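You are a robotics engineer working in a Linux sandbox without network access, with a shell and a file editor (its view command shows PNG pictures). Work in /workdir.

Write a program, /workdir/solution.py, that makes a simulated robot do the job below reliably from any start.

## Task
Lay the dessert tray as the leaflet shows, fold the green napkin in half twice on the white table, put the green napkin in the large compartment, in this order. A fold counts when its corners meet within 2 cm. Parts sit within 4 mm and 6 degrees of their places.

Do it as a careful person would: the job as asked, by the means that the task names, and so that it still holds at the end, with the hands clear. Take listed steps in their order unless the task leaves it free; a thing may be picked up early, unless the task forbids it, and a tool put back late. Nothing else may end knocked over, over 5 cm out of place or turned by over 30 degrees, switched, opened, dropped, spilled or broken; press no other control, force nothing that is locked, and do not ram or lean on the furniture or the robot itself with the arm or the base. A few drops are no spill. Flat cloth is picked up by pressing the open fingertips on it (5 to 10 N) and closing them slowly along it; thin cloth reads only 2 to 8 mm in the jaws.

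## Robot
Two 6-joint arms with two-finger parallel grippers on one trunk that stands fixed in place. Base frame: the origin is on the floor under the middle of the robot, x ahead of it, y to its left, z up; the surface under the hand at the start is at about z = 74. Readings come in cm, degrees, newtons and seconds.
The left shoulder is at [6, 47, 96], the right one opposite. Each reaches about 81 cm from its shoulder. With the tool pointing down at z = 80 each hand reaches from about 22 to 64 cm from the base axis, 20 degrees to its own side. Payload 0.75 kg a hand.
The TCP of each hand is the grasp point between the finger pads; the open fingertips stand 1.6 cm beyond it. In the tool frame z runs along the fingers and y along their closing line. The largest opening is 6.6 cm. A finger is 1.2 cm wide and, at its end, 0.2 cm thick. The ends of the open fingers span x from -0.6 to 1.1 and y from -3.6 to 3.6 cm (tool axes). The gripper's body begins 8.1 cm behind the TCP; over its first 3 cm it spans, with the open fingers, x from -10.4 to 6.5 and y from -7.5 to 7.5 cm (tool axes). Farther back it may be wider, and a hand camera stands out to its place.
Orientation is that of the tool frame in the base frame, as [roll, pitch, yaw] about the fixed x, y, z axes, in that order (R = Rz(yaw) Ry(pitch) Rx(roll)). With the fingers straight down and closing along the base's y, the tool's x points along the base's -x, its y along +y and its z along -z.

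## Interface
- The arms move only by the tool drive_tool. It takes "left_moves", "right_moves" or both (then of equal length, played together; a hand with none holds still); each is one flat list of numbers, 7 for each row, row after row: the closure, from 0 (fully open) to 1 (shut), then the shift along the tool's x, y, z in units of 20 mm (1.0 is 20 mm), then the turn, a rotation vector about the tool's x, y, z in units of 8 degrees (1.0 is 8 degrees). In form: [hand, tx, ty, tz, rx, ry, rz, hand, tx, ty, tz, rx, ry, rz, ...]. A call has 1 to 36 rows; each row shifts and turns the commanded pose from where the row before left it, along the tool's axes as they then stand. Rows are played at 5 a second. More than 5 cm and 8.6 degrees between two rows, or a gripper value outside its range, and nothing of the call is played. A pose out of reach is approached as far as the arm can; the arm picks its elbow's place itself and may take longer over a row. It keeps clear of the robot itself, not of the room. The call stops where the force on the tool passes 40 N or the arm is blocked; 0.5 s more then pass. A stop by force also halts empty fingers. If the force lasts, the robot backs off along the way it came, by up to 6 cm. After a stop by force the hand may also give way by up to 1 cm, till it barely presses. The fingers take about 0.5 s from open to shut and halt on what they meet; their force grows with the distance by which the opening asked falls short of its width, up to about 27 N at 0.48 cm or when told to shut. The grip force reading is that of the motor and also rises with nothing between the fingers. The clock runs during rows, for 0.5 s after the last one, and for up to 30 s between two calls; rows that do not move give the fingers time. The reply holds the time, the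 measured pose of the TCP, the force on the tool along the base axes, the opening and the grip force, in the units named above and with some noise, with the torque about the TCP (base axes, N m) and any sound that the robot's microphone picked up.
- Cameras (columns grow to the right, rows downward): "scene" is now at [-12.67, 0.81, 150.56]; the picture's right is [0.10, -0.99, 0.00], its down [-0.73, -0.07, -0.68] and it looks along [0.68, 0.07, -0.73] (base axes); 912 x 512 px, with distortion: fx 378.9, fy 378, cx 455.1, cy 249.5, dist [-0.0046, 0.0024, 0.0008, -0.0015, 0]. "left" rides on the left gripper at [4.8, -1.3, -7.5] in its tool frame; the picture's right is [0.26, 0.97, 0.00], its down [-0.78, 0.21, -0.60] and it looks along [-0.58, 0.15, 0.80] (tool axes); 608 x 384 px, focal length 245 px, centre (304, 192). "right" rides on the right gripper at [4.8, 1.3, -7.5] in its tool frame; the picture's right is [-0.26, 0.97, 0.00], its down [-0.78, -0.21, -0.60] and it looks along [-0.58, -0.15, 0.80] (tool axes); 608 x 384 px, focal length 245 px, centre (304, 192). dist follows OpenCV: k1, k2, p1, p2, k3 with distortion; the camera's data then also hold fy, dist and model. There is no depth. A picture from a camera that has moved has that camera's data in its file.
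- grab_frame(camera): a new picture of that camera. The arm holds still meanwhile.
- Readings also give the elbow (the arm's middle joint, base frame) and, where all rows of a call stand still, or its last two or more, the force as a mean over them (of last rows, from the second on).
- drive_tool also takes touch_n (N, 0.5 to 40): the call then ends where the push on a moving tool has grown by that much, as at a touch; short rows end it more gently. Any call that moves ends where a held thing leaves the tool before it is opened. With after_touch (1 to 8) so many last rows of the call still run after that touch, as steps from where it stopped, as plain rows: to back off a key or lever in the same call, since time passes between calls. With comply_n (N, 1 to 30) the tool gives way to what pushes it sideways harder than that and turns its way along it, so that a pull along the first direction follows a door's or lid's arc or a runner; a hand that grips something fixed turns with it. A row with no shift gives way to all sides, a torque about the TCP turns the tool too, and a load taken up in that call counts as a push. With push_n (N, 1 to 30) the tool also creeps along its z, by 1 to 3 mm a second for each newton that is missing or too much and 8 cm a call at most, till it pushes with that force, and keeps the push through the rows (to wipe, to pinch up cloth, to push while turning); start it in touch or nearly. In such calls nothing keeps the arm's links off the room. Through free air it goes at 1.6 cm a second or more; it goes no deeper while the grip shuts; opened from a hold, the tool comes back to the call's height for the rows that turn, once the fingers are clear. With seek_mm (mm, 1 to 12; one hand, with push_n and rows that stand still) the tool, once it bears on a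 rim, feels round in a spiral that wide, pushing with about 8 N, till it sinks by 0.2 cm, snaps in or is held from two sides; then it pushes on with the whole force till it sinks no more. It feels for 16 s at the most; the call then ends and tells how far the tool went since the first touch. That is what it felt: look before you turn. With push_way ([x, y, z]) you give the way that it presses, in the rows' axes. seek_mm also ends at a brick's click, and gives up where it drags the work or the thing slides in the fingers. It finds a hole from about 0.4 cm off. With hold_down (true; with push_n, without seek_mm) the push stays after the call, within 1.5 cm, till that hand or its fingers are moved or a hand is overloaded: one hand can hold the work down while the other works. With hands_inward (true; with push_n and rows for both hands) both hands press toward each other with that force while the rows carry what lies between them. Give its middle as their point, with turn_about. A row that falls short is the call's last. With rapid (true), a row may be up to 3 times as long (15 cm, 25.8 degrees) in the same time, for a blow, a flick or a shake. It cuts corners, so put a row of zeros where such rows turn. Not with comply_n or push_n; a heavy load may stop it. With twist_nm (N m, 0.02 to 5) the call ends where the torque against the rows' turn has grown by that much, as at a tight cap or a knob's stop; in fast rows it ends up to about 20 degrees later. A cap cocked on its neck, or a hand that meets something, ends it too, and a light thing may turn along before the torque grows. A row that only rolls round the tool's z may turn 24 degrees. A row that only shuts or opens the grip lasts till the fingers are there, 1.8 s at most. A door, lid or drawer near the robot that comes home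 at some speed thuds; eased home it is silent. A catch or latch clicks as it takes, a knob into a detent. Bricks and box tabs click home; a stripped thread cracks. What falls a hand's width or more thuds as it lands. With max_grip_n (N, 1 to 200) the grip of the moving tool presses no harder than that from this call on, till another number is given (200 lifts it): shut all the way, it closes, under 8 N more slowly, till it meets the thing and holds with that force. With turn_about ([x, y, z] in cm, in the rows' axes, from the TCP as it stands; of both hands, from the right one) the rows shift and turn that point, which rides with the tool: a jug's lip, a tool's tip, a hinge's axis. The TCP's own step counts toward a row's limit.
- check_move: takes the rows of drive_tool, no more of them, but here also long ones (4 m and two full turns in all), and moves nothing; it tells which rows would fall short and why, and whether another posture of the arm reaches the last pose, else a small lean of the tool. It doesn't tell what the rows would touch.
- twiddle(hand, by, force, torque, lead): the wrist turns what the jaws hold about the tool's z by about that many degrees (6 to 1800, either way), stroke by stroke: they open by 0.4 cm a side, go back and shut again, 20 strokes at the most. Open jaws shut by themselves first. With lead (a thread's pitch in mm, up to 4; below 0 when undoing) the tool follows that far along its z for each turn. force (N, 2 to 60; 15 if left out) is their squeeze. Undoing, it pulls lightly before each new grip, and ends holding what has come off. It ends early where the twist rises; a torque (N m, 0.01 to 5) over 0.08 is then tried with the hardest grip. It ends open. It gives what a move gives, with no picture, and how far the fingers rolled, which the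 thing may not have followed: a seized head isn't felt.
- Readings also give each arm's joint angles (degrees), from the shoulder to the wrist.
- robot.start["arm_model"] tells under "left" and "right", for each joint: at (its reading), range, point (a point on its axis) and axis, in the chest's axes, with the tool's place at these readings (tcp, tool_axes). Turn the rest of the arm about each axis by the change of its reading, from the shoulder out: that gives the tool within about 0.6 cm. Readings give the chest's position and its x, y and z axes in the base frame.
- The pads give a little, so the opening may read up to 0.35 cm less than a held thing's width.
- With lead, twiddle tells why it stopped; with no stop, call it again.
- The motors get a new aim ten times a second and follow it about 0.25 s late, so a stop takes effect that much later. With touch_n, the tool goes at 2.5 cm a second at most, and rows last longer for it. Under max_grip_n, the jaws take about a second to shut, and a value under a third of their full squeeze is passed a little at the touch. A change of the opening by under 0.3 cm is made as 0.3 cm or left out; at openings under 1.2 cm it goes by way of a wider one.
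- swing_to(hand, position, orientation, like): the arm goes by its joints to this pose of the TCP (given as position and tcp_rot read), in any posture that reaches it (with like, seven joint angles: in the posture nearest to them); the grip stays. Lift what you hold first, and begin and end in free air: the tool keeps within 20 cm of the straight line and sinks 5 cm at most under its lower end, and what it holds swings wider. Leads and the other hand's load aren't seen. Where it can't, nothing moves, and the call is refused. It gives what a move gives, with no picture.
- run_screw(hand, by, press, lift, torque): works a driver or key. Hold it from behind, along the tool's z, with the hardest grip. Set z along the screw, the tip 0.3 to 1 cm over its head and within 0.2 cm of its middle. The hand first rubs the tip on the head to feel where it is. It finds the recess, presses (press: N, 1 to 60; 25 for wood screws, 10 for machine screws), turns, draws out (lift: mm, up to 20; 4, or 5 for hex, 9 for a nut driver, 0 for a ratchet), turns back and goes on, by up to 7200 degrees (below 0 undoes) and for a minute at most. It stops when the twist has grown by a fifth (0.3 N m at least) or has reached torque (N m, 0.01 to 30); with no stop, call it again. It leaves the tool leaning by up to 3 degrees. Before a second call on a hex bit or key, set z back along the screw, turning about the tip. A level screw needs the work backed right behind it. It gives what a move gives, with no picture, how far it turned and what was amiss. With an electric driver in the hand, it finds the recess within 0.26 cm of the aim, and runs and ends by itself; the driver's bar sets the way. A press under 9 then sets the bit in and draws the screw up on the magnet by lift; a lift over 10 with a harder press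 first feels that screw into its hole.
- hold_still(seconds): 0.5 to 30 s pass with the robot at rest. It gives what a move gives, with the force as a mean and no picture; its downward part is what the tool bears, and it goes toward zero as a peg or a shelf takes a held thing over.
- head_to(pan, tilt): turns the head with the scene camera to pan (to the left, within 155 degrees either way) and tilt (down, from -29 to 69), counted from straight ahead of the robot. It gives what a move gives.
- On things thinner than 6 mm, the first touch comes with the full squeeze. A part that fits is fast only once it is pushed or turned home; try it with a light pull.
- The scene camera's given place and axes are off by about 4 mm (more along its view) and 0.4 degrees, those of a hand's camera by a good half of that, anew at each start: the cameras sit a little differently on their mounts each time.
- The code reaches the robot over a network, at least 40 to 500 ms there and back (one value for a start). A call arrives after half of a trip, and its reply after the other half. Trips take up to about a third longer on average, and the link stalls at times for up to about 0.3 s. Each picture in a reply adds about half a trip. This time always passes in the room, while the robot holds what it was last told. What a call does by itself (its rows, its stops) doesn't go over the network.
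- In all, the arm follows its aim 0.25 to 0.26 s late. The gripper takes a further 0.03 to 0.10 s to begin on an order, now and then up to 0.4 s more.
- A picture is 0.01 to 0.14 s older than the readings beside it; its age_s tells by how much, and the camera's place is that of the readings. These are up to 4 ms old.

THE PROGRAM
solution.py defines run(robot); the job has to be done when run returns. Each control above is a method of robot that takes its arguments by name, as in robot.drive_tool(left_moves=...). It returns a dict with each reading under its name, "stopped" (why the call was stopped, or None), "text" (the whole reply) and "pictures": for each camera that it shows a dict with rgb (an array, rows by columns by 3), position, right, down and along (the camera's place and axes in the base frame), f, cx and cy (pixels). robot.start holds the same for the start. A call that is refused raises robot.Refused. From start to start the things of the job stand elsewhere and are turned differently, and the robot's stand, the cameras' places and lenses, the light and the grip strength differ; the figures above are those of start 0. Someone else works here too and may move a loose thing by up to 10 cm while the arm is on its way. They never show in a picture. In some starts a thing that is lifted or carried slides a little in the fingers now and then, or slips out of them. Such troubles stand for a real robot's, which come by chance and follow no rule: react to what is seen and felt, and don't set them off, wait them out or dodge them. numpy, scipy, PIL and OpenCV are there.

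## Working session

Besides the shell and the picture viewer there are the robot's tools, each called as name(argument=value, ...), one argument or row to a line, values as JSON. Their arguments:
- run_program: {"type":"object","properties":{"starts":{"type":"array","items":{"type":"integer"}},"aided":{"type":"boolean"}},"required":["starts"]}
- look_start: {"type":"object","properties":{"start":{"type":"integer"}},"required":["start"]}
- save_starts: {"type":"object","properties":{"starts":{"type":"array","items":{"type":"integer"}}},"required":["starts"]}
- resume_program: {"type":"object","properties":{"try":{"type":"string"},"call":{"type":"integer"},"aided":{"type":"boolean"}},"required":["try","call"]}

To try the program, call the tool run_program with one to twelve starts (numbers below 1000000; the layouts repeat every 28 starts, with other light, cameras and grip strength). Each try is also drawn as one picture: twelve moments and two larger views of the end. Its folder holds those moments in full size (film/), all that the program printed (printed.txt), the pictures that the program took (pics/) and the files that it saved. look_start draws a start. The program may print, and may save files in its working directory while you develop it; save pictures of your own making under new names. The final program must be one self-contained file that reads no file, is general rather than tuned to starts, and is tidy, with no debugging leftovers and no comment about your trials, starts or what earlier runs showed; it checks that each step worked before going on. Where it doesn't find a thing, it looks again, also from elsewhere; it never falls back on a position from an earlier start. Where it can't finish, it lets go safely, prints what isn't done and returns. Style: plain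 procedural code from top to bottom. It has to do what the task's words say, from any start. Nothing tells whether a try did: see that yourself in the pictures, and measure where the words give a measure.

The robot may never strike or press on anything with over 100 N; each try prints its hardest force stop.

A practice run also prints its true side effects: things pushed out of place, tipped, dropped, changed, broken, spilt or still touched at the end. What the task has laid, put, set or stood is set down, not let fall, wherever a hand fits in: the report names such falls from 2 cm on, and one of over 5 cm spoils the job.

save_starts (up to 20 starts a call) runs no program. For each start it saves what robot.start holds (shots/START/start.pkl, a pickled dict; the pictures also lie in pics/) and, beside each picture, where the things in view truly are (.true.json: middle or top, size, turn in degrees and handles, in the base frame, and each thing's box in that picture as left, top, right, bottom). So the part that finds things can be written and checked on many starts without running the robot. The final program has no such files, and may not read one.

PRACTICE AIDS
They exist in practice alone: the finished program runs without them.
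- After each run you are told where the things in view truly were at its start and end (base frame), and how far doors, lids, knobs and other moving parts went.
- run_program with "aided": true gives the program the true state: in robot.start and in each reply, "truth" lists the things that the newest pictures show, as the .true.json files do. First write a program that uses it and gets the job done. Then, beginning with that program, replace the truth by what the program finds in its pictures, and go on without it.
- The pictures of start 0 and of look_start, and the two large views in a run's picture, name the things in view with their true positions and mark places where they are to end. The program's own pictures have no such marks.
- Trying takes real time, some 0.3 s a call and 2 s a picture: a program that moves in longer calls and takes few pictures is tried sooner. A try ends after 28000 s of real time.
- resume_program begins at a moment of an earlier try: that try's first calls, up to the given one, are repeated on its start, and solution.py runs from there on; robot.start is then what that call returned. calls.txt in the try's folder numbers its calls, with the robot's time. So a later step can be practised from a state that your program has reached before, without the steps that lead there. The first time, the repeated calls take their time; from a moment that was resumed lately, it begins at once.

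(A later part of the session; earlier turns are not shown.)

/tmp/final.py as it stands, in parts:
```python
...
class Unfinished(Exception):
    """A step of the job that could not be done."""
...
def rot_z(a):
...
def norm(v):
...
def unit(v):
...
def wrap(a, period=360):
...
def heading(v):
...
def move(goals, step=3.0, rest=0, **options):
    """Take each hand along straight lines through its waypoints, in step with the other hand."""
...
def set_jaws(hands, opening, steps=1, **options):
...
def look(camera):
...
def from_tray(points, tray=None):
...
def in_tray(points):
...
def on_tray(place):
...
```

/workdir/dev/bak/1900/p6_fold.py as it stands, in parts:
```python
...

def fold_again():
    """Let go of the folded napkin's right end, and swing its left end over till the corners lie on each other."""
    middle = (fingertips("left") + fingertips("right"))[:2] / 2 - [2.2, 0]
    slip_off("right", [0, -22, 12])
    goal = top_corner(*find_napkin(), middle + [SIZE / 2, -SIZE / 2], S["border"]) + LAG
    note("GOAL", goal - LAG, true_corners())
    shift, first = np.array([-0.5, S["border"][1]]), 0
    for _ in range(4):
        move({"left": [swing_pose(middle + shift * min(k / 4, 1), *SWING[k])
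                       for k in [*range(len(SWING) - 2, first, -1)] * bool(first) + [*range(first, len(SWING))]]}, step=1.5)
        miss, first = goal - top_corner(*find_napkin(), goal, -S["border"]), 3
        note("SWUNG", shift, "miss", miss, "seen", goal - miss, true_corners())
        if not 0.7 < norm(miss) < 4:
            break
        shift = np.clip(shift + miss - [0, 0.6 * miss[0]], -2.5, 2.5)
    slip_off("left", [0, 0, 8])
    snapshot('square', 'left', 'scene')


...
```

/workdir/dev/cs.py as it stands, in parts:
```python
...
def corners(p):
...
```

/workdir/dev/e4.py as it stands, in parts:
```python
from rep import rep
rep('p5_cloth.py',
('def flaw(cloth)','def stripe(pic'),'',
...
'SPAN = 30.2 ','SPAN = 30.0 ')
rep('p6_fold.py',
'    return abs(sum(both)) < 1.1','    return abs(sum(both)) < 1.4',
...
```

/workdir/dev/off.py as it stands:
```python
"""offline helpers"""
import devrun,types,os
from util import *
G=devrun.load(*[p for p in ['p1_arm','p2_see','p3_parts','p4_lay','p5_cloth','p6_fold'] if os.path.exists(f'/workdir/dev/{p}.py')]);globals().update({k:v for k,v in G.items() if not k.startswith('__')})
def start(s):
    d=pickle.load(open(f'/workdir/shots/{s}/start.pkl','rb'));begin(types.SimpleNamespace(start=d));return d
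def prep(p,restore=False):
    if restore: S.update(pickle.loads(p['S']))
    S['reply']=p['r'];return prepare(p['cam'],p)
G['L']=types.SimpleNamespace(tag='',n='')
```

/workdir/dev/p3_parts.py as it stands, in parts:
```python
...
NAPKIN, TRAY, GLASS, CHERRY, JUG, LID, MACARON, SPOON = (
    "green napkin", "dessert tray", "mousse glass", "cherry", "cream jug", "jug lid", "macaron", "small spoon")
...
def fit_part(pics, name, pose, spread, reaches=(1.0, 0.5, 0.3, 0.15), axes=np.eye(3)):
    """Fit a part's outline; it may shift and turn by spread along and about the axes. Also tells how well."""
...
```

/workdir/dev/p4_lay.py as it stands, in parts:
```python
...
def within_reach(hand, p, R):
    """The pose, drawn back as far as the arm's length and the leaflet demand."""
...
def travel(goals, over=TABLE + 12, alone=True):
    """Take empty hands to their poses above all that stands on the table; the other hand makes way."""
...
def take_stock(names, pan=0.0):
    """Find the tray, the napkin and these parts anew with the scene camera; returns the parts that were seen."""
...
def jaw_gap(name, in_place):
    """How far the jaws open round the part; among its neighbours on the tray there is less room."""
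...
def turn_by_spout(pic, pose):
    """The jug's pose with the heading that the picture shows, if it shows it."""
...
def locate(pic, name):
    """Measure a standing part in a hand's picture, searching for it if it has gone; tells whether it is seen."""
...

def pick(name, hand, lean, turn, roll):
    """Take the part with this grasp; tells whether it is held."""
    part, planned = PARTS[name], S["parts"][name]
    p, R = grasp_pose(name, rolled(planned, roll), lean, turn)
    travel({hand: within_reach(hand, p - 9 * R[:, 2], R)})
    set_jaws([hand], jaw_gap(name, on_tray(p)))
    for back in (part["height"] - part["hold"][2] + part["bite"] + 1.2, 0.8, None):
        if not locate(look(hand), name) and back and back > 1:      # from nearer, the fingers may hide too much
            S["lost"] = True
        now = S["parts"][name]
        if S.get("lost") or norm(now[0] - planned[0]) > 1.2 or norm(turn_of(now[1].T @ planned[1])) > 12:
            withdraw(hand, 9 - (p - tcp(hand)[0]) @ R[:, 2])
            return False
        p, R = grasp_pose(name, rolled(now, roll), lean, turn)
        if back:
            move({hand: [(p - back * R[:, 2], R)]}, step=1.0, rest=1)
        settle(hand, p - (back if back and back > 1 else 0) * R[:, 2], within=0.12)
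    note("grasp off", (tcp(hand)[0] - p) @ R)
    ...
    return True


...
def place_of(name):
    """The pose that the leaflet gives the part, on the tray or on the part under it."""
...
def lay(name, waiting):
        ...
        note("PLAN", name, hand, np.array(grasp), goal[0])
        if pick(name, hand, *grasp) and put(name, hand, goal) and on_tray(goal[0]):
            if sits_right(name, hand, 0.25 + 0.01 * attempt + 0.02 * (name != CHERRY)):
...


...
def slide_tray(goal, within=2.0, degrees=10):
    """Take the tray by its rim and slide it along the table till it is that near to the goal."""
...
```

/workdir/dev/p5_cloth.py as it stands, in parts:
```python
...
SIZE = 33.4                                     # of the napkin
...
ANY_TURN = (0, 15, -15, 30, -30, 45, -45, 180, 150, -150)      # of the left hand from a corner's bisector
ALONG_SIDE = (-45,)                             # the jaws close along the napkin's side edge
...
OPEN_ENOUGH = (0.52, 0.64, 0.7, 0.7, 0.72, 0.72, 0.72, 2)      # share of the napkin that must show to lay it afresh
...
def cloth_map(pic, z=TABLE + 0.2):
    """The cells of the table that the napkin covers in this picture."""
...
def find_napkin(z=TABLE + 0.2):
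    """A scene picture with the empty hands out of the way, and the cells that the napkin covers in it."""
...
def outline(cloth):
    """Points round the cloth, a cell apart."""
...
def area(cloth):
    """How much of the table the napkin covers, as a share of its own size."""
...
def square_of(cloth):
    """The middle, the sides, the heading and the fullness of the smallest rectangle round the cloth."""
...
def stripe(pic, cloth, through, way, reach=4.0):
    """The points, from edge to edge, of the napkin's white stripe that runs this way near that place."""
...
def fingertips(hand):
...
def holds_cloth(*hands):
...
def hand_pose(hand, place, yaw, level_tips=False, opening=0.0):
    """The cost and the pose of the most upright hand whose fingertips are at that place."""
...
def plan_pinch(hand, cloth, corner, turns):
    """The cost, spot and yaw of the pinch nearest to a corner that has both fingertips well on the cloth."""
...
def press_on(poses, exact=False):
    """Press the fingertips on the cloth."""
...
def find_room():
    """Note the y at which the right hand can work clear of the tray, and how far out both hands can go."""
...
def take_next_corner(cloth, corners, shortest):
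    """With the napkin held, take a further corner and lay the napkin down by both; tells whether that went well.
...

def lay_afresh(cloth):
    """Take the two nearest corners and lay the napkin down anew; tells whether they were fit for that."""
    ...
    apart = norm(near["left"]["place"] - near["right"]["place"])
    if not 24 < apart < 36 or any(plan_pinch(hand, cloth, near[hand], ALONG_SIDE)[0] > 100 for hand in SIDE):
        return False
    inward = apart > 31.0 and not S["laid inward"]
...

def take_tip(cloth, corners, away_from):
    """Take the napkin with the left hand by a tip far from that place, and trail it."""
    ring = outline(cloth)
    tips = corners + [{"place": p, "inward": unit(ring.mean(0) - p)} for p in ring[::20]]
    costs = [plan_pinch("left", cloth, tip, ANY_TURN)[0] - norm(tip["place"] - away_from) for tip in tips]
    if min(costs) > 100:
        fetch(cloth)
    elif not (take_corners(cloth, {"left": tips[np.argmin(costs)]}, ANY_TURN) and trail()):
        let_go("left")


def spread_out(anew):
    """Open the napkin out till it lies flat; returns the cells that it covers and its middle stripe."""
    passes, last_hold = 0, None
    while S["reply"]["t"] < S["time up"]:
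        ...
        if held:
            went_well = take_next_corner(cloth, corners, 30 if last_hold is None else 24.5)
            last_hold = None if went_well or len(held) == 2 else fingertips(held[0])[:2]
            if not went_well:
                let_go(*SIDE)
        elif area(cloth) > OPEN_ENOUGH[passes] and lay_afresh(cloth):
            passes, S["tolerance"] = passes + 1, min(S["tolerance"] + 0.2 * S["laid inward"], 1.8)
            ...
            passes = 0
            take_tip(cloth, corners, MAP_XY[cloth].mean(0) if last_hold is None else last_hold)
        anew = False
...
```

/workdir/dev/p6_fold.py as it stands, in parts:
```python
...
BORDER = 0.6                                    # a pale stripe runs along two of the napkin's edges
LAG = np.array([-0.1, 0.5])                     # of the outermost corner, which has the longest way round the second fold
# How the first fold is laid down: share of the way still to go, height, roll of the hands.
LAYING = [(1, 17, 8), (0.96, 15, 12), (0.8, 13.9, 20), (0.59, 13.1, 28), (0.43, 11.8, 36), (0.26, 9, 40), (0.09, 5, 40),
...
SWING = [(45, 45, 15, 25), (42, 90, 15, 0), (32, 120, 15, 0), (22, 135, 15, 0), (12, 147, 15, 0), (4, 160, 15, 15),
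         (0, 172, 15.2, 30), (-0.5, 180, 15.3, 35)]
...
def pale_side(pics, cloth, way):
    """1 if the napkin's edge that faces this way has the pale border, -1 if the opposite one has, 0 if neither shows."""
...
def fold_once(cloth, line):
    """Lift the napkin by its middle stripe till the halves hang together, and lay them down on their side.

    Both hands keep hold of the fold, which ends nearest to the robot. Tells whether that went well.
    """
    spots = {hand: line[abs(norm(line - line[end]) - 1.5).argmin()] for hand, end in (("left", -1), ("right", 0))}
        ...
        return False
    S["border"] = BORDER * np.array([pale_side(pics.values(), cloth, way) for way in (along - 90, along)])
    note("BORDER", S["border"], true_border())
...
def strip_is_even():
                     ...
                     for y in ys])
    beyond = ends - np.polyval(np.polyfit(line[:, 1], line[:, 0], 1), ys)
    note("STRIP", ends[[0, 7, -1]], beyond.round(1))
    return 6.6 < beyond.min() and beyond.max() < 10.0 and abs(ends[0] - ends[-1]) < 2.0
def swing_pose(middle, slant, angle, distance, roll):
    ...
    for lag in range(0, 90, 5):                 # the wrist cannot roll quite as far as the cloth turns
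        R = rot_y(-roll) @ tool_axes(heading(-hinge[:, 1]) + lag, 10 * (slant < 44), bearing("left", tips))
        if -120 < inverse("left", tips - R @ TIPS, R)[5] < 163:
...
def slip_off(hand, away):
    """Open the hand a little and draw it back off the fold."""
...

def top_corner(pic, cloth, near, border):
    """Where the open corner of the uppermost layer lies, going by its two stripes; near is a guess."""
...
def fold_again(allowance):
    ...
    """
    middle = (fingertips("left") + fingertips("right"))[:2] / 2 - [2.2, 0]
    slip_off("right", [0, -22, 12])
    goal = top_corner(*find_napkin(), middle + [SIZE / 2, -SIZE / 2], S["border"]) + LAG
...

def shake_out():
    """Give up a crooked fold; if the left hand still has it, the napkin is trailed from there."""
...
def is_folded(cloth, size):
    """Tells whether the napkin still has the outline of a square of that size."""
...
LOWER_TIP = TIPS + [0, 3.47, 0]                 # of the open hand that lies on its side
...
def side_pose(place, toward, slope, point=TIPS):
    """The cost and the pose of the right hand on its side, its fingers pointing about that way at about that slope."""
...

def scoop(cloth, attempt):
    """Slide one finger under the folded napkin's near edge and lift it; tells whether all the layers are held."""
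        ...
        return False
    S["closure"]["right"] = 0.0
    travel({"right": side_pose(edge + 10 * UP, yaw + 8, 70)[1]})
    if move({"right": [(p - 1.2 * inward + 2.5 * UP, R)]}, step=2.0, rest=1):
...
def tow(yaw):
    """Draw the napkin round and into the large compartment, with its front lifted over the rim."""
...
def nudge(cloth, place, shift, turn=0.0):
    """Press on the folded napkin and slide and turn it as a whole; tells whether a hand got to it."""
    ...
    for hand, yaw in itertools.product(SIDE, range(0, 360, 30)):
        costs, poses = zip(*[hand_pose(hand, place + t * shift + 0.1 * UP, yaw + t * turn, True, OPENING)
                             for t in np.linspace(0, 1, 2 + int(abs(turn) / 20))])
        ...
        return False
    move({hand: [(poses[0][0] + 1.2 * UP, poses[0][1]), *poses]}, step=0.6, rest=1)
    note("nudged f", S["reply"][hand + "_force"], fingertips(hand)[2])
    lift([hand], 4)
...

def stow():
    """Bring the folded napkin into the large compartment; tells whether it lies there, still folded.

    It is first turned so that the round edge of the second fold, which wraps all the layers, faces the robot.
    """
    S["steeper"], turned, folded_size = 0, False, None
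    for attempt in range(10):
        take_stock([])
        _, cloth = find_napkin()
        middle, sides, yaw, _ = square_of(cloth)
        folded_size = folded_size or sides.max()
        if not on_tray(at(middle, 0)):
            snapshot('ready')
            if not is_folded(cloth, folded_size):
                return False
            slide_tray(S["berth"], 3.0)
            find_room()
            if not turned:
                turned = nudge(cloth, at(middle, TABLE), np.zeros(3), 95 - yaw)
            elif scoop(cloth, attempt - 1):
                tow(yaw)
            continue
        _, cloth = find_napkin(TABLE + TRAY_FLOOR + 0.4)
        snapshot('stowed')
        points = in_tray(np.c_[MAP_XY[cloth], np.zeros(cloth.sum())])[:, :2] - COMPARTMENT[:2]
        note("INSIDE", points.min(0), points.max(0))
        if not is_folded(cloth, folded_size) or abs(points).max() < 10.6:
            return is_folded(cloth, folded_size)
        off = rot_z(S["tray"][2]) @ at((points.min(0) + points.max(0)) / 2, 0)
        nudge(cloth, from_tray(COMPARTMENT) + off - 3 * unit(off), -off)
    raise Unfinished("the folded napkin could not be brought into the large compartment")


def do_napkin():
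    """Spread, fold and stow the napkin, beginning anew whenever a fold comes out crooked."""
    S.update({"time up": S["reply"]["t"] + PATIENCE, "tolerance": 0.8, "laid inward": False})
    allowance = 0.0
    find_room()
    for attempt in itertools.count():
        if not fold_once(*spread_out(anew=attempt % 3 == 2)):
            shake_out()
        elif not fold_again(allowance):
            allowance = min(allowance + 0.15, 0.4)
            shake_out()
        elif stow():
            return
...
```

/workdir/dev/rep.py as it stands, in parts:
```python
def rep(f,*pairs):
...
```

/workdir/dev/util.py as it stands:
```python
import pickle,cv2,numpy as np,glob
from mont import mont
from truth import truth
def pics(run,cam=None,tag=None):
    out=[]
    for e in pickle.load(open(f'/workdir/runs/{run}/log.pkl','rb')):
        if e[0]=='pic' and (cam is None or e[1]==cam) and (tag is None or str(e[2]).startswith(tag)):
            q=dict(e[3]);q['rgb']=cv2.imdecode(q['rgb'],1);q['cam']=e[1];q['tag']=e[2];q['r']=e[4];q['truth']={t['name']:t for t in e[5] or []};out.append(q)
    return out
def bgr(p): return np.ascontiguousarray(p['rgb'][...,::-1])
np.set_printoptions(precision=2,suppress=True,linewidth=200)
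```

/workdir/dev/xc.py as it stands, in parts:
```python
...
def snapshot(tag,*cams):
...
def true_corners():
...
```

```bash
cd /workdir/dev; sed -n 1,57p xc.py; cat y6.py; N=4 python mv.py 062 18:182,187,194,210
```

```text
import pickle,glob,os,time
START=int(os.getcwd().split('start')[-1].split('_')[0]) if 'start' in os.getcwd() else 0
def restore(robot):
    f=f"/workdir/dev/ck/{START}_{robot.start['t']:.1f}.pkl"
    if os.path.exists(f): st=pickle.load(open(f,'rb'))
    else:
        fs=glob.glob(f"/workdir/dev/ck/{START}_*.pkl");f=min(fs,key=lambda f:abs(float(f.split('_')[-1][:-4])-robot.start['t']));print('nearest',f,robot.start['t']);st=pickle.load(open(f,'rb'))
    S.update(st);S.update(robot=robot,reply=robot.start)
def ck(tag):
    if "/tmp/" in os.getcwd(): return
    r=S['robot'].hold_still(seconds=0.5);S['reply']=r
    pickle.dump({a:b for a,b in S.items() if a not in('robot','reply')},open(f"/workdir/dev/ck/{START}_{r['t']:.1f}.pkl",'wb'));note('CHECKPOINT',tag,r['t'])
def snapshot(tag,*cams):
    L.tag=tag
    for c in cams or ['scene']: S['robot'].grab_frame(camera=c)
    L.tag=''
    if NAPKIN not in L.truth: return
    t=L.truth[NAPKIN];C=np.array(t['own_corners']);D=norm(C[:,None]-C)
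    if tag=='laid': result()
    elif tag=='strip':
        o=C[:,1].argsort();note('##',tag,'t',S['reply']['t'],'open',t['lies_open'],'R',(C[o[1]]-C[o[0]]).round(1),'L',(C[o[3]]-C[o[2]]).round(1),o)
    else: note('##',tag,'t',S['reply']['t'],'open',t['lies_open'],'gap',D.max(),'K',C.mean(0).round(1),(C-C.mean(0)).round(1).tolist(),'real',round(time.time()-L.t0))
    return C
def result():
    T=L.truth;t=T[TRAY];o=[]
    for n in PARTS:
        m=PARTS[n]['on'] if PARTS[n]['on']!=TRAY else n;e=(np.array(T[n]['centre'])-t['centre'])[:2]@rot_z(t['yaw'])[:2,:2]-PARTS[m]['place'][:2]
        o+=[n[-3:],'%.0f,%.0f'%tuple(e*10),*(['y%d'%wrap(T[n]['yaw']-t['yaw'])] if n in(JUG,SPOON) else []),*(['TILT',T[n]['tilt']] if T[n]['tilt'] else [])]
    note('## parts t',S['reply']['t'],*o)
def from_log(robot,run):
    log=pickle.load(open(f'/workdir/runs/{run}/log.pkl','rb'));t=robot.start['t']
    e=min((e for e in log if e[0]=='pic'),key=lambda e:abs(e[4]['t']-t));print('from log',e[3]['n'],e[4]['t'],t)
    S.update(pickle.loads(e[3]['S']));S.update(robot=robot,reply=robot.start if 'left_position' in robot.start else e[4]);S.setdefault('twist',{})
def quick_start(robot):
    begin(robot);S.update(pickle.load(open(f'/workdir/dev/cal/{START}.pkl','rb')))
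    overview();T=L.truth;S['tray']=np.r_[T[TRAY]['centre'][:2],T[TRAY]['yaw']]
    for k,n in list(enumerate([GLASS,JUG,LID,CHERRY,MACARON,SPOON]))*2:
        if k==0 and S['reply']['t']>8: overview()
        t=T[n];part=PARTS[n]
        if t["centre"][1]<(-20 if k<2 else -14) or t["centre"][1]>60 or on_tray(np.array(t["centre"])): continue
        pose=standing(at(t['centre'],TABLE),t['yaw']);o=[]
        for hand in SIDE:
            for lean in(0,20,40,55,-20,-40):
                for turn in ((0,180) if n==SPOON else range(0,360,20)):
                    p,R=grasp_pose(n,pose,lean,turn);e=ease(hand,p,R);o.append((abs(lean)/20+4*np.exp(-e/10)+1000*(e<0),hand,p,R))
        c,hand,p,R=min(o,key=lambda c:c[0])
        park(*[h for h in SIDE if h!=hand])
        g=from_tray([(-7,0.5,-7,7.4,7.4,0)[k],(-8.5,-8.5,-15,-15,-8.5,-15)[k],0.8]) if hand=='right' else np.array([62-5*k,82,74.3])
        g=g+(p[2]-TABLE)*UP;Q=rot_z(bearing(hand,g)-bearing(hand,p))@R
        S['closure'][hand]=0.0
        move({hand:[(at(tcp(hand)[0],max(88,tcp(hand)[0][2])),tcp(hand)[1])]+[within_reach(hand,at(q,max(88,q[2])),Z) for q,Z in way(hand,p-7*R[:,2],R)]+[(p,R)]},step=4.5)
        grip(hand,20)
        move({hand:[within_reach(hand,at(p,88),R),within_reach(hand,at(g,88),Q),within_reach(hand,g,Q)]},step=4.5)
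        set_jaws([hand],OPENING)
        if hand=='left': t['centre'][1]=80
    set_jaws(list(SIDE),OPENING,max_grip_n=200)
    note('cleared',S['reply']['t'],time.time()-L.t0)
def main(robot):
    begin(robot);log=pickle.load(open('/workdir/runs/059_start13/log.pkl','rb'));e=[e for e in log if e[0]=='pic' and e[3]['n']==57][0];S.update(pickle.loads(e[3]['S']))
    S['time up']=200;S['laid inward']=False;S['tolerance']=.8
    if os.environ['W']=='a': spread_out(False)
    if os.environ['W']=='b':
        global pinched_evenly
        note(fold_once(*ff()));shake_out();pinched_evenly=lambda *a:True
        note(fold_once(*ff()));note(fold_again(0));S['closure']['left']=1;shake_out()
    if os.environ['W']=='c':
        global take_stock,slide_tray
        take_stock=slide_tray=lambda *a:0;stow()
def ff():
    pic,cloth=find_napkin();return cloth,stripe(pic,cloth,square_of(cloth)[0],90,2.75)
```

View /workdir/dev/a.png

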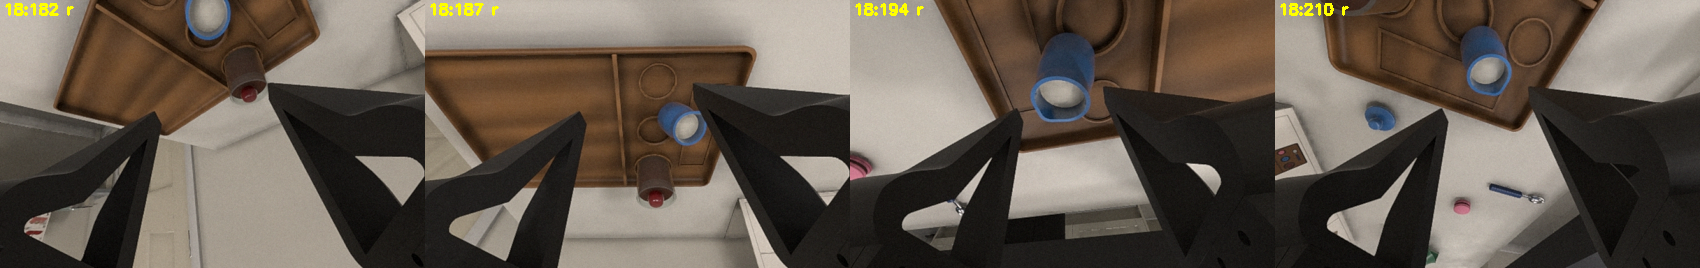

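```bash
cd /workdir/dev; awk '/^def (fit_part|on_table|find_spout|level|standing)/{p=1} /^$/{if(p&&b)p=0;b=1;next} {b=0} p' p3_parts.py; grep -n "fingers may hide" p4_lay.py; python - <<'E'
from off import *
G['note']=lambda *a:0
for p in pics('062_start18','right'):
    if not 185<p['n']<240: continue
    pic=prep(p,True);t=p['truth'][JUG];before=S['parts'][JUG]
    locate(pic,JUG);a=S['parts'][JUG]
    b,f=fit_part([pic],JUG,a,[0.5,0.5,0.3,6,6,0],(0.6,0.3,0.15));b=turn_by_spout(pic,b)
    print(p['n'],t['centre'],t['yaw'],t['tilt'],'|',a[0],round(heading(a[1][:,0])),'|',b[0]+b[1][:,2]*2.5,round(heading(b[1][:,0])),round(np.degrees(np.arccos(b[1][2,2]))),round(f,2))
E
```

```text
def standing(place, yaw=0.0):
    """The pose of an upright part whose foot is at that place."""
    return np.array(place, float), rot_z(yaw)
def fit_part(pics, name, pose, spread, reaches=(1.0, 0.5, 0.3, 0.15), axes=np.eye(3)):
    """Fit a part's outline; it may shift and turn by spread along and about the axes. Also tells how well."""
    middle = np.array(PARTS[name]["hold"], float)
    centre = pose[0] + pose[1] @ middle
    scale = pics[0]["lens"][0, 0] / norm(centre - pics[0]["eye"][0])
    x, spread = np.zeros(6), np.maximum(spread, 1e-3)
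    def pose_of(x):
        R = rot_vec(axes @ x[3:]) @ pose[1]
        return centre + axes @ x[:3] - R @ middle, R
    for reach in np.maximum(np.array(reaches) * scale, 2.5):
        matches = [match_part(pic, name, pose_of(x), reach) for pic in pics]
        def residuals(x):
            p, R = pose_of(x)
            off = [misfit(pic, pic["eye"], p + points @ R.T, pixels, normals)
                   for pic, ((points, pixels, normals), _) in zip(pics, matches)]
            return np.r_[tamed(np.concatenate(off), reach / 4) / 2, x / spread]
        fit = least_squares(residuals, x, x_scale=spread, max_nfev=15)
        x = fit.x
    return pose_of(x), np.sum(abs(fit.fun[:-6]) < reach / 6) / sum(expected for _, expected in matches)
def on_table(name):
    """How far a part that stands on a level may be from where it is thought to be."""
    return [1.0, 1.0, 0.1, 0, 0, 10.0 if name == SPOON else 0]
def find_spout(pic, pose):
    """The jug's pose, turned to where its blue lip leaves the circle; None if that is not clearly seen."""
    angles = np.arange(-20, 21, 4)
    def band(spout):
        points = np.array([lip(radius, angles, spout) for radius in (1.45, 1.74, 2.03)])
        pixels = project(pic, pose[0] + np.array([points @ (pose[1] @ rot_z(a)).T for a in range(360)]))
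        blue = np.where(sample(pic["fingers"], pixels, 1) > 0, np.nan, np.clip(-sample(pic["warm"], pixels), 0, 0.7))
        return 2 * blue[:, 1] - blue[:, 0] - blue[:, 2]
    gain = np.nan_to_num(band(0.4) - band(0)).mean(1)
    steep = unit(pic["eye"][0] - pose[0] - 5 * UP)[2] > 0.62
    return (pose[0], pose[1] @ rot_z(gain.argmax())) if steep and gain.max() > 0.12 else None
def level(name, place):
    """The height of the part's foot when it stands at that place."""
    ground, under = TABLE + TRAY_FLOOR * on_tray(place), S["parts"].get(PARTS[name]["on"])
    return ground + (PARTS[name]["place"][2] if under and norm(under[0][:2] - place[:2]) < 1.8 else 0)
319:        if not locate(look(hand), name) and back and back > 1:      # from nearer, the fingers may hide too much
187 [44.7, -17.3, 77.6] 135.0 19 | [ 44.63 -16.74  74.6 ] -146 | [ 44.81 -16.79  77.12] -141 3 0.79
190 [44.7, -17.3, 77.6] 135.0 19 | [ 44.39 -16.87  74.6 ] -146 | [ 44.47 -16.91  77.02] -146 5 0.56
194 [44.7, -17.3, 77.6] 135.0 19 | [ 44.14 -16.81  74.61] -167 | [ 44.44 -17.03  77.12] 177 7 0.54
198 [44.7, -17.3, 77.6] 135.0 19 | [ 44.24 -16.84  74.6 ] 174 | [ 44.3  -16.91  77.12] 175 2 0.63
202 [44.7, -17.3, 77.6] 135.0 19 | [ 44.21 -16.79  74.6 ] 173 | [ 44.34 -16.9   77.1 ] 174 4 0.64
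206 [44.7, -17.3, 77.6] 135.0 19 | [ 44.14 -16.8   74.62] 128 | [ 44.68 -17.11  77.13] 127 11 0.82
210 [44.7, -17.3, 77.6] 135.0 19 | [ 44.28 -16.78  74.6 ] 128 | [ 44.52 -16.91  77.08] 127 5 0.8
213 [44.7, -17.3, 77.6] 135.0 19 | [ 44.19 -16.75  74.61] 104 | [ 44.6  -16.96  77.12] 103 8 0.56
217 [44.7, -17.3, 77.6] 135.0 19 | [ 44.3  -16.82  74.6 ] 104 | [ 44.42 -16.81  77.2 ] 104 2 0.72
220 [44.7, -17.3, 77.6] 135.0 19 | [ 44.27 -16.75  74.59] 108 | [ 44.62 -16.95  77.15] 108 8 0.55
227 [44.5, -17.4, 77.5] 134.0 18 | [ 44.04 -16.76  74.59] 168 | [ 44.65 -17.26  77.22] 132 14 0.79
231 [44.4, -17.4, 77.5] 133.0 17 | [ 44.01 -16.98  74.6 ] 168 | [ 44.09 -17.09  77.14] 168 3 0.7
236 [44.4, -17.4, 77.5] 133.0 17 | [ 43.97 -16.93  74.61] 164 | [ 44.33 -17.22  77.17] 164 9 0.78
```

```bash
cd /workdir/dev; cat > sk.py <<'E'
import sys
from cs import *
G['note']=lambda *a:0
for run in sys.argv[1:]:
    lines=open(f'/workdir/runs/{run}/out.txt').read().split('\n')
    P={p['n']:p for p in pics(run,'scene')}
    goals=[int(l.split()[0]) for l in lines if ' GOAL ' in l];sw={int(l.split()[0]):l for l in lines if ' SWUNG ' in l}
    for g in goals:
        s=[k for k in sw if g<k<g+14]
        if not s: continue
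        pic=prep(P[g],True);cloth=cloth_map(pic);K=corners(P[g]);Lm=K[:,1]>12
        middle=np.array([fingertips('left')[0]-2.2,fingertips('left')[1]-15])
        line=stripe(pic,cloth,middle+[8.2,0],90,3.0)-middle;line=line[abs(line[:,1]+2)<12]
        sk=-np.degrees(np.polyfit(line[:,1],line[:,0],1)[0])
        v=[]
        for y in(-8.35,0,8.35):
            l=stripe(pic,cloth,middle+[8.2,y],0,3.0)-middle;l=l[l[:,0]>4];c=np.polyfit(l[:,0],l[:,1]-y,1);v+=[(np.degrees(c[0]),np.polyval(c,15))]
        v=np.array(v)
        far=lambda cl,y:MAP_XY[cl&(abs(MAP_XY[...,1]-middle[1]-y)<1.5),0].max()
        true=heading(K[Lm].mean(0)-K[~Lm].mean(0))-90
        pic2=prep(P[s[0]],True);cl2=cloth_map(pic2);K2=corners(P[s[0]])
        print(run,'stripe %.1f edge %.1f true %.1f'%(sk,-np.degrees((far(cloth,13)-far(cloth,-13))/26),true),'vert',v[:,0].round(1),v[:,1].round(1),'mid %.1f'%(K[:,1].mean()-middle[1]),sw[s[0]].split('SWUNG')[1][:14],'err',(K2[Lm].mean(0)-K2[~Lm].mean(0))[:2],'grow',far(cl2,-13)-far(cloth,-13),S.get('border'))
E
python sk.py $(grep -l " SWUNG " ../runs/0{58,59,60,61,62}*/out.txt | cut -d/ -f3)
```

```text
058_start10 stripe 1.2 edge -0.0 true 0.2 vert [-1.  -0.5  0. ] [-0.1 -0.   0. ] mid -0.3  [-0.5 -0.6] m err [-0.1   0.05] grow -0.25 [-0.6 -0.6]
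059_start0 stripe 0.2 edge 0.6 true -0.7 vert [ 1.1 -0.   1.6] [0.8 0.7 1. ] mid -0.3  [-0.5 -0.6] m err [0.75 0.55] grow -0.5 [-0.6 -0.6]
059_start12 stripe -0.5 edge -0.0 true -0.4 vert [2.5 2.9 1.5] [0.6 0.4 0.4] mid -0.3  [-0.5 -0.6] m err [0.65 0.15] grow -0.25 [-0.6 -0.6]
059_start13 stripe -2.6 edge -0.6 true -2.2 vert [-0.  -1.1 -1.2] [-0.  -0.1 -0. ] mid -0.2  [-0.5  0.6] m err [1.15 0.4 ] grow 0.75 [0.6 0.6]
059_start17 stripe -1.5 edge 0.6 true -3.8 vert [-1.5 -1.5  0.2] [0.  0.  0.3] mid 0.6  [-0.5  0.6] m err [2.25 0.25] grow 0.25 [-0.6  0.6]
059_start23 stripe -7.3 edge -2.8 true -5.7 vert [  1.5 -12.9 -14.1] [-1.  -2.7 -2.7] mid -0.6  [-0.5 -0.6] m err [3.6 2.1] grow 1.25 [ 0.6 -0.6]
059_start7 stripe -0.4 edge 1.7 true -0.6 vert [-1.5 -0.7 -0. ] [0.5 0.6 0.7] mid 0.3  [-0.5 -0.6] m err [ 0.35 -1.5 ] grow -0.75 [-0.6 -0.6]
059_start7 stripe -0.4 edge -0.6 true 9.1 vert [-3.3 -4.3 -1.5] [-0.5 -0.5 -0.5] mid 2.2  [-0.5  0.6] m err [-4.15 -1.  ] grow -0.25 [-0.6  0.6]
062_start1 stripe -1.8 edge -2.2 true -2.8 vert [-3.8 -3.8 -2.9] [-0.4 -0.4 -0.2] mid -1.7  [-0.5 -0.2] m err [1.55 1.5 ] grow 0.5 [ 0.6 -0.6]
062_start16 stripe 1.2 edge -0.0 true 1.6 vert [2.  2.  2.3] [0.5 0.5 0.7] mid -0.1  [-0.5 -0.2] m err [ 0.25 -0.25] grow 0.25 [-0.6 -0.6]
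062_start20 stripe 0.0 edge 1.1 true -0.4 vert [-1.6 -1.6 -1.3] [-0.3 -0.2 -0.2] mid -0.9  [-0.5 -0.2] m err [0.05 0.4 ] grow -0.75 [-0.6 -0.6]
062_start22 stripe 0.4 edge 0.6 true 1.3 vert [-1.6 -1.4 -1.7] [-0.5 -0.5 -0.5] mid 0.3  [-0.5  1. ] m err [0.2 1.9] grow -0.25 [-0.6  0.6]
062_start6 stripe -2.0 edge -0.6 true -2.2 vert [-1.6 -1.8 -0.3] [-0.1 -0.   0.2] mid -1.0  [-0.5 -0.2] m err [1.25 1.2 ] grow 0.25 [ 0.6 -0.6]
062_start8 stripe 1.0 edge 1.1 true 1.9 vert [ 0.  -0.2  0.3] [ 0.  -0.   0.3] mid 0.8  [-0.5  1. ] m err [-0.6   0.75] grow 0.0 [0.6 0.6]
```

```bash
cd /workdir/dev; mkdir -p bak/2130; cp p?_*.py bak/2130/; cat rep.py; cat > ed.py <<'E'
from rep import rep
rep('p6_fold.py',
'''LAG = np.array([-0.1, 0.5])                     # of the outermost corner, which has the longest way round the second fold
''','',
('def top_corner(','def shake_out('),
'''def cross_stripe(pic, cloth, middle, y):
    """How far to the left of this y, counted from the middle, a stripe reaches the open edges; NaN if it is hidden."""
    line = stripe(pic, cloth, middle + [SIZE / 4, y], 0, 3.0) - middle
    line = line[line[:, 0] > 5]
    return np.polyval(np.polyfit(*line.T, 1), 14.5) - y if len(line) > 30 else np.nan


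def fold_again(skew):
    """Let go of the folded napkin's right end, and swing its left end over till the stripes lie on each other.

    Tells whether they do; if not, the left hand keeps hold.
    """
    middle = (fingertips("left") + fingertips("right"))[:2] / 2 - [2.2, 0]
    slip_off("right", [0, -22, 12])
    pic, cloth = find_napkin()
    stripes = [cross_stripe(pic, cloth, middle, k * SIZE / 4) for k in (-1, 0, 1)]
    note("GOAL", skew, np.array(stripes), true_corners())
    if not np.ptp(stripes) < 1.5:
        return False
    shift, first = np.array([-0.65, S["border"] + 2 * (np.mean(stripes) - 0.1 - 0.2 * skew)]), 0
    for swing in range(3):
        move({"left": [swing_pose(middle + shift * [min(k / 4, 1), min(k, 1)], *np.add(SWING[k], [skew, 0, 0, 0]))
                       for k in [*range(len(SWING) - 2, first, -1)] * bool(first) + [*range(first, len(SWING))]]}, step=1.5)
        short = cross_stripe(*find_napkin(), middle, -SIZE / 4) - stripes[0] - S["border"]
        note("SWUNG", shift, "short", short, true_corners())
        if short < -0.9:                        # gone too far: the crease only rolls back when it is opened wide
            shift, first = shift + [0, min(-short, 1.5)], 1
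        elif short > 0.9:
            shift, first = shift + [0.2, 0.25 - 0.6 * short], 3
        else:
            break
    if not (holds_cloth("left") and abs(short) < 1.3):
        snapshot('square', 'left')
        return False
    slip_off("left", [0, 0, 8])
    snapshot('square', 'left')
    return True


def close_up(cloth, inward, z):
    """A hand's picture of the napkin's corner, taken from outside it; inward is the way from there to the middle."""
    ahead = rot_z(inward)[:2, 0]
    corner = outline(cloth)[(outline(cloth) @ ahead).argmin()]
    views = []
    for hand, turn, height in itertools.product(SIDE, (0, -20, 20, -40, 40), (5.5, 8, 11)):
        cost, pose = hand_pose(hand, at(corner - 4 * rot_z(inward + turn)[:2, 0], z + height), inward + turn, False, OPENING)
        views.append((cost + abs(turn) / 10 + height / 2, hand, pose))
    _, hand, pose = min(views, key=lambda view: view[0])
    S["closure"][hand] = 0.0
    travel({hand: within_reach(hand, *pose)})
    L.tag='close %d %.1f' % (inward, z)
    pic = look(hand)
    L.tag=''
    return pic


def corners_meet(cloth, inward, z):
    close_up(cloth, inward, z)
    return True


''',
'10 * (slant < 44)','10 * (angle > 45)',
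'''    Both hands keep hold of the fold, which ends nearest to the robot. Tells whether that went well.
''','''    Both hands keep hold of the fold, which ends nearest to the robot. Tells whether that went well.
''',
'''BORDER * np.array([pale_side(pics.values(), cloth, way) for way in (along - 90, along)])''','''BORDER * pale_side(pics.values(), cloth, along)''',
'''    beyond = ends - np.polyval(np.polyfit(line[:, 1], line[:, 0], 1), ys)
''','''    slope, level_with = np.polyfit(line[:, 1], line[:, 0], 1)
    beyond, S["skew"] = ends - level_with - slope * ys, -np.degrees(slope)
''',
'def fold_again(skew):','def fold_again():',
'''    middle = (fingertips("left") + fingertips("right"))[:2] / 2 - [2.2, 0]
''','''    middle, skew = (fingertips("left") + fingertips("right"))[:2] / 2 - [2.2, 0], S["skew"]
''',
'place + t * shift + 0.1 * UP','place + t * shift',
'''    move({hand: [(poses[0][0] + 1.2 * UP, poses[0][1]), *poses]}, step=0.6, rest=1)
''','''    press_on({hand: poses[0]})
    pressed = (tcp(hand)[0] - poses[0][0]) * UP
    move({hand: [(p + pressed, R) for p, R in poses[1:]]}, step=0.6, rest=1, spread=2)
''',
('def stow(','def do_napkin('),
'''def stow():
    """Bring the folded napkin into the large compartment; tells whether it lies there with its corners together.

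    It is first turned so that the round edge of the second fold, which wraps all the layers, faces the robot.
    """
    S["steeper"], yaw, folded_size, scoops = 0, -90, None, 0
    for _ in range(14):
        take_stock([])
        _, cloth = find_napkin()
        middle, sides, seen_yaw, _ = square_of(cloth)
        yaw, folded_size = yaw + wrap(seen_yaw - yaw, 90), folded_size or sides.max()
        if on_tray(at(middle, 0)):
            _, cloth = find_napkin(TABLE + TRAY_FLOOR + 0.4)
            snapshot('stowed')
            points = in_tray(np.c_[MAP_XY[cloth], np.zeros(cloth.sum())])[:, :2] - COMPARTMENT[:2]
            note("INSIDE", points.min(0), points.max(0), yaw)
            if not is_folded(cloth, folded_size) or abs(points).max() < 10.6:
                return is_folded(cloth, folded_size) and corners_meet(cloth, yaw - 135, TABLE + TRAY_FLOOR)
            off = rot_z(S["tray"][2]) @ at((points.min(0) + points.max(0)) / 2, 0)
            nudge(cloth, from_tray(COMPARTMENT) + off - 3 * unit(off), -off)
            continue
        snapshot('ready')
        note("YAW", yaw)
        if not (is_folded(cloth, folded_size) and corners_meet(cloth, yaw - 135, TABLE)):
            return False
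        slide_tray(S["berth"], 3.0)
        find_room()
        edge = at(middle, TABLE) + rot_z(yaw) @ [-sides[0] / 2, (0, 1.5, -1.5)[scoops % 3], 0]
        cost, pose = side_pose(edge, yaw + 8, np.interp(edge[0], (31, 37), (46, 34)) + S["steeper"], LOWER_TIP)
        note("SCOOP", cost, edge)
        if cost > 6 or abs(yaw) > 20:
            shift = np.clip([max(43, S["edge"] + 12), S["lane"] + 9] - middle, -5, 5)
            turn = np.clip(-yaw, -80, 80)
            if nudge(cloth, at(middle, TABLE), at(shift, 0), turn):
                yaw += 0.6 * turn               # the fingers may have slipped; the next look tells
        elif scoop(edge, yaw, *pose):
            tow(yaw)
            yaw = 90
        else:
            scoops += 1
    raise Unfinished("the folded napkin could not be brought into the large compartment")


''',
('def scoop(','    S["closure"]["right"] = 0.0\n    travel({"right": side_pose'),
'''def scoop(edge, yaw, p, R):
    """Slide one finger under the folded napkin's near edge and lift it; tells whether all the layers are held."""
    inward, aside = rot_z(yaw).T[:2]
''',
'''    allowance = 0.0
''','',
'''        if not fold_once(*spread_out(anew=attempt % 3 == 2)):
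            shake_out()
        elif not fold_again(allowance):
            allowance = min(allowance + 0.15, 0.4)
            shake_out()
''','''        if not (fold_once(*spread_out(anew=attempt % 3 == 2)) and fold_again()):
            shake_out()
''')
rep('p5_cloth.py',
'def lay_afresh(cloth):','def lay_afresh(cloth, passes):',
'''    if not 24 < apart < 36 or any(plan_pinch(hand, cloth, near[hand], ALONG_SIDE)[0] > 100 for hand in SIDE):
''','''    if (not 24 < apart < 36 or area(cloth) < max(OPEN_ENOUGH[passes] - 0.15 * (apart > 30), OPEN_ENOUGH[0])
            or any(plan_pinch(hand, cloth, near[hand], ALONG_SIDE)[0] > 100 for hand in SIDE)):
''',
'elif area(cloth) > OPEN_ENOUGH[passes] and lay_afresh(cloth):','elif lay_afresh(cloth, passes):',
('def take_tip(','    if min(costs) > 100:'),
'''def take_tip(cloth, corners, away_from):
    """Take the napkin with the left hand by a tip, far from that place if one is given, and trail it.

    A square corner is preferred: a pinch on a narrow tip would lock the pleats that run into it.
    """
    ring = outline(cloth)
    tips = corners + [{"place": p, "inward": unit(ring.mean(0) - p), "angle": 140} for p in ring[::20]]
    away_from, weight = (ring.mean(0), 0.4) if away_from is None else (away_from, 1.5)
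    costs = [plan_pinch("left", cloth, tip, ANY_TURN)[0] + max(abs(tip["angle"] - 95) - 15, 0) / 5
             - weight * norm(tip["place"] - away_from) for tip in tips]
''',
'passes, last_hold = 0, None','passes, last_hold, shortest = 0, None, 30',
'''            went_well = take_next_corner(cloth, corners, 30 if last_hold is None else 24.5)
            last_hold = None if went_well or len(held) == 2 else fingertips(held[0])[:2]
''','''            last_hold = fingertips(held[0])[:2] if len(held) == 1 else np.array([150.0, 12.0])
            went_well = take_next_corner(cloth, corners, shortest)
            last_hold, shortest = None if went_well else last_hold, 30 if went_well or len(held) == 2 else 24.5
''',
'MAP_XY[cloth].mean(0) if last_hold is None else last_hold','last_hold')
rep('p4_lay.py',
'''def pick(name, hand, lean, turn, roll):
    """Take the part with this grasp; tells whether it is held."""
    part, planned = PARTS[name], S["parts"][name]
''','''def pick(name, hand, lean, turn, roll, leeway):
    """Take the part with this grasp, unless it is turned by more than leeway from the plan; tells whether it is held."""
    part, planned = PARTS[name], S["parts"][name]
    gap = jaw_gap(name, norm(planned[0] - place_of(name)[0]) < 1.5)
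''',
'''    set_jaws([hand], jaw_gap(name, on_tray(p)))
    for back''','''    set_jaws([hand], gap)
    for back''',
'''        set_jaws([hand], jaw_gap(name, on_tray(p)))
        withdraw''','''        set_jaws([hand], gap)
        withdraw''',
'planned[1])) > 12:','planned[1])) > leeway:',
'if pick(name, hand, *grasp) and','if pick(name, hand, *grasp, 12 if attempt < 5 else 180) and')
E
python ed.py; grep -n "top_corner\|LAG\|border" p6_fold.py | head -20; sed -i 's/fold_again(0)/fold_again()/' y6.py; head -c 1500 mock.py
```

```text
def rep(f,*pairs):
    s=open(f).read()
    for a,b in zip(pairs[::2],pairs[1::2]):
        if isinstance(a,tuple):
            i=s.index(a[0]);j=s.index(a[1],i+1) if a[1] else len(s);s=s[:i]+b+s[j:]
        else:
            assert a in s,a;s=s.replace(a,b)
    open(f,'w').write(s)
40:    """1 if the napkin's edge that faces this way has the pale border, -1 if the opposite one has, 0 if neither shows."""
51:            if len(ends) > 5:                   # an edge that is tucked under shows no border either
112:    S["border"] = BORDER * pale_side(pics.values(), cloth, along)
113:    note("BORDER", S["border"], true_border())
178:    shift, first = np.array([-0.65, S["border"] + 2 * (np.mean(stripes) - 0.1 - 0.2 * skew)]), 0
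182:        short = cross_stripe(*find_napkin(), middle, -SIZE / 4) - stripes[0] - S["border"]
"""mock.py start run: dry run of the stub with kinematic arms and canned pictures"""
from off import *
import sys,os,itertools
from scipy.spatial.transform import Rotation
s=int(sys.argv[1]);P=pics(sys.argv[2]);seq=[int(a) for a in sys.argv[3:]]
class Mock:
    Refused=RuntimeError
    def __init__(m):
        m.start=pickle.load(open(f'/workdir/shots/{s}/start.pkl','rb'));m.start['truth']=list(truth(s).values());m.r={k:v for k,v in m.start.items() if k!='pictures'};m.r['stopped']=None;m.k=0
    def drive_tool(m,**k):
        for h in SIDE:
            if h+'_moves' not in k: continue
            p=np.array(m.r[h+'_position']);R=Rotation.from_euler('xyz',m.r[h+'_tcp_rot'],degrees=True).as_matrix();rows=np.reshape(k[h+'_moves'],(-1,7));worst=99
            for row in rows: p=p+R@row[1:4]*2;R=R@rot_vec(row[4:]*8);worst=min(worst,ease(h,p,R))
            if worst<-6: print('  mock: ease',h,round(worst),p)
            m.r={**m.r,h+'_position':list(p),h+'_tcp_rot':list(Rotation.from_matrix(R).as_euler('xyz',degrees=True)),h+'_gripper_width':max(6.6*(1-row[0]),.2),'t':m.r['t']+len(rows)/5+.5}
        return m.r
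    def head_to(m,**k): return m.r
    def hold_still(m,**k): return m.r
    def grab_frame(m,camera):
        c=[p for p in P if p['cam']==camera]
        if camera=='scene': p=min(c,key=lambda p:abs(p['n']-seq[min(m.k,len(seq)-1)]));m.k+=1
        else: p=min(c,key=lambda p:100*(p['tag']!='above')+abs(p['n']-seq[min(m.k-1,len(seq)-1)]-3)+0*norm(np.array(p['r'][camera+'_pos
```

```bash
cd /workdir/dev; sed -i 's/np.clip(-yaw, -80, 80)/np.clip(-yaw, -78, 78)/; s/yaw += 0.6 \* turn    /yaw += 0.53 * turn   /' p6_fold.py; tail -c 700 mock.py; cat use.py; sed -i "s/059_start13/062_start20/; s/==57/==435/; s/S\['time up'\]=200/S['time up']=300/" y6.py; MIN=5 python use.py y6; W=b python mock.py 20 062_start20 435 435 470 474 476 2>&1 | tail -12 | cut -c1-200;  W=c python mock.py 20 062_start20 485 485 493 485 2>&1 | head -30 | cut -c1-200
```

```text
:max(6.6*(1-row[0]),.2),'t':m.r['t']+len(rows)/5+.5}
        return m.r
    def head_to(m,**k): return m.r
    def hold_still(m,**k): return m.r
    def grab_frame(m,camera):
        c=[p for p in P if p['cam']==camera]
        if camera=='scene': p=min(c,key=lambda p:abs(p['n']-seq[min(m.k,len(seq)-1)]));m.k+=1
        else: p=min(c,key=lambda p:100*(p['tag']!='above')+abs(p['n']-seq[min(m.k-1,len(seq)-1)]-3)+0*norm(np.array(p['r'][camera+'_position'])-m.r[camera+'_position']))
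        return {**m.r,'pictures':{camera:p}}
os.makedirs(f'/tmp/m_start{s}',exist_ok=True);os.chdir(f'/tmp/m_start{s}');g={};exec(open('/workdir/solution.py').read(),g);g['run'](Mock());print(open('out.txt').read())
"""use.py x4 [main]: write the dev stub and check for undefined names"""
import sys,glob,dis,builtins,types,os,devrun
parts=[os.path.basename(f)[:-3] for f in sorted(glob.glob('/workdir/dev/p[0-9]*.py'))]+['xc']+sys.argv[1].split(',')
g=devrun.load(*parts)
def walk(c):
    for i in dis.get_instructions(c):
        if i.opname in('LOAD_GLOBAL','LOAD_NAME') and i.argval not in g and not hasattr(builtins,i.argval) and i.argval!='L': print('UNDEFINED',i.argval,c.co_name)
    for k in c.co_consts:
        if isinstance(k,types.CodeType): walk(k)
for v in g.values():
    if isinstance(v,types.FunctionType) and v.__globals__ is g: walk(v.__code__)
open('/workdir/solution.py','w').write(f"import sys; sys.path.insert(0,'/workdir/dev')\nimport devrun\ndef run(robot): devrun.go(robot,{parts},'{sys.argv[2] if len(sys.argv)>2 else 'main'}',{60*float(os.environ.get('MIN',8))})\n");print('ok',parts)
ok ['p1_arm', 'p2_see', 'p3_parts', 'p4_lay', 'p5_cloth', 'p6_fold', 'xc', 'y6']
92 shade 89.84 -1 right 57 0.84
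92 BORDER -0.6 [ 1. -1.]
92 OFFSETS {'left': np.float64(1.6073572527431662e-15), 'right': np.float64(0.2376088226026882)}
102 press left lean 0 f 0.0 [ 0.15 -0.11 -1.21]
102 press right lean 8 f 0.0 [ 0.07  0.14 -1.22]
110 ## strip t 172.0 open 0.2 R [ 5.2  8.  -1. ] L [12.5 11.2  0. ] [1 0 2 3]
111 STRIP [15.75 15.25 15.25] [8.  8.  8.5 8.2 8.2 8.2 8.  7.5 8.  7.8 7.8 7.8 8.  7.8 7.5]
111 True
115 GOAL 0.08 [-0.49 -1.     nan] [[53.1, 28.2], [47.9, 20.2], [40.7, 29.3], [53.2, 40.5]]
115 False
real 3

t be brought into the large compartment")
Unfinished: the folded napkin could not be brought into the large compartment

3 ## ready t 7.8 open 0.2 gap 21.0 K [48.7 29.6 74.4] [[4.4, -1.4, -0.2], [-0.8, -9.4, 0.8], [-8.0, -0.2, -0.2], [4.5, 11.0, -0.2]] real 0
3 YAW -90.0
3 SQUARE [43.    3.12] [16.5  16.75] 0.0 0.95
5 SCOOP 1219.26 [43.   11.38 74.  ]
5 NUDGE 1.15 left [43.    3.12 74.  ] [ 0.   -0.12  0.  ] 78.0 -90.0
7 differ 0.35
11 press left lean 20 f 0.0 [-0.15 -0.52 -1.57]
12 nudged f [-0.4, -0.5, -0.4] 72.94
16 ## ready t 40.8 open 0.2 gap 21.0 K [48.7 29.6 74.4] [[4.4, -1.4, -0.2], [-0.8, -9.4, 0.8], [-8.0, -0.2, -0.2], [4.5, 11.0, -0.2]] real 1
16 YAW -71.57
16 SQUARE [42.15  4.17] [17.31 16.84] 18.43 0.91
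18 SCOOP 1219.26 [39.41 12.39 74.  ]
18 NUDGE 1.08 left [42.15  4.17 74.  ] [ 0.85 -1.17  0.  ] 71.57 -90.0
20 differ 1.35
24 press left lean 10 f 0.0 [ 0.14 -0.19 -1.23]
25 nudged f [-0.4, -0.5, -0.4] 73.25
29 ## ready t 76.0 open 0.2 gap 21.0 K [48.7 29.6 74.4] [[4.4, -1.4, -0.2], [-0.8, -9.4, 0.8], [-8.0, -0.2, -0.2], [4.5, 11.0, -0.2]] real 3
29 YAW 0.0
29 SQUARE [43.    3.12] [16.5  16.75] 0.0 0.95
31 SCOOP 0.61 [34.75  3.12 74.  ]
35 edge at -2.5 0.0
38 ## ready t 99.9 open 0.2 gap 21.0 K [48.7 29.6 74.4] [[4.4, -1.4, -0.2], [-0.8, -9.4, 0.8], [-8.0, -0.2, -0.2], [4.5, 11.0, -0.2]] real 3
38 YAW 0.0
38 SQUARE [43.    3.12] [16.5  16.75] 0.0 0.95
40 SCOOP 0.77 [34.75  4.62 74.  ]
44 edge at -2.5 0.0
47 ## ready t 123.8 open 0.2 gap 21.0 K [48.7 29.6 74.4] [[4.4, -1.4, -0.2], [-0.8, -9.4, 0.8], [-8.0, -0.2, -0.2], [4.5, 11.0, -0.2]] real 4
```

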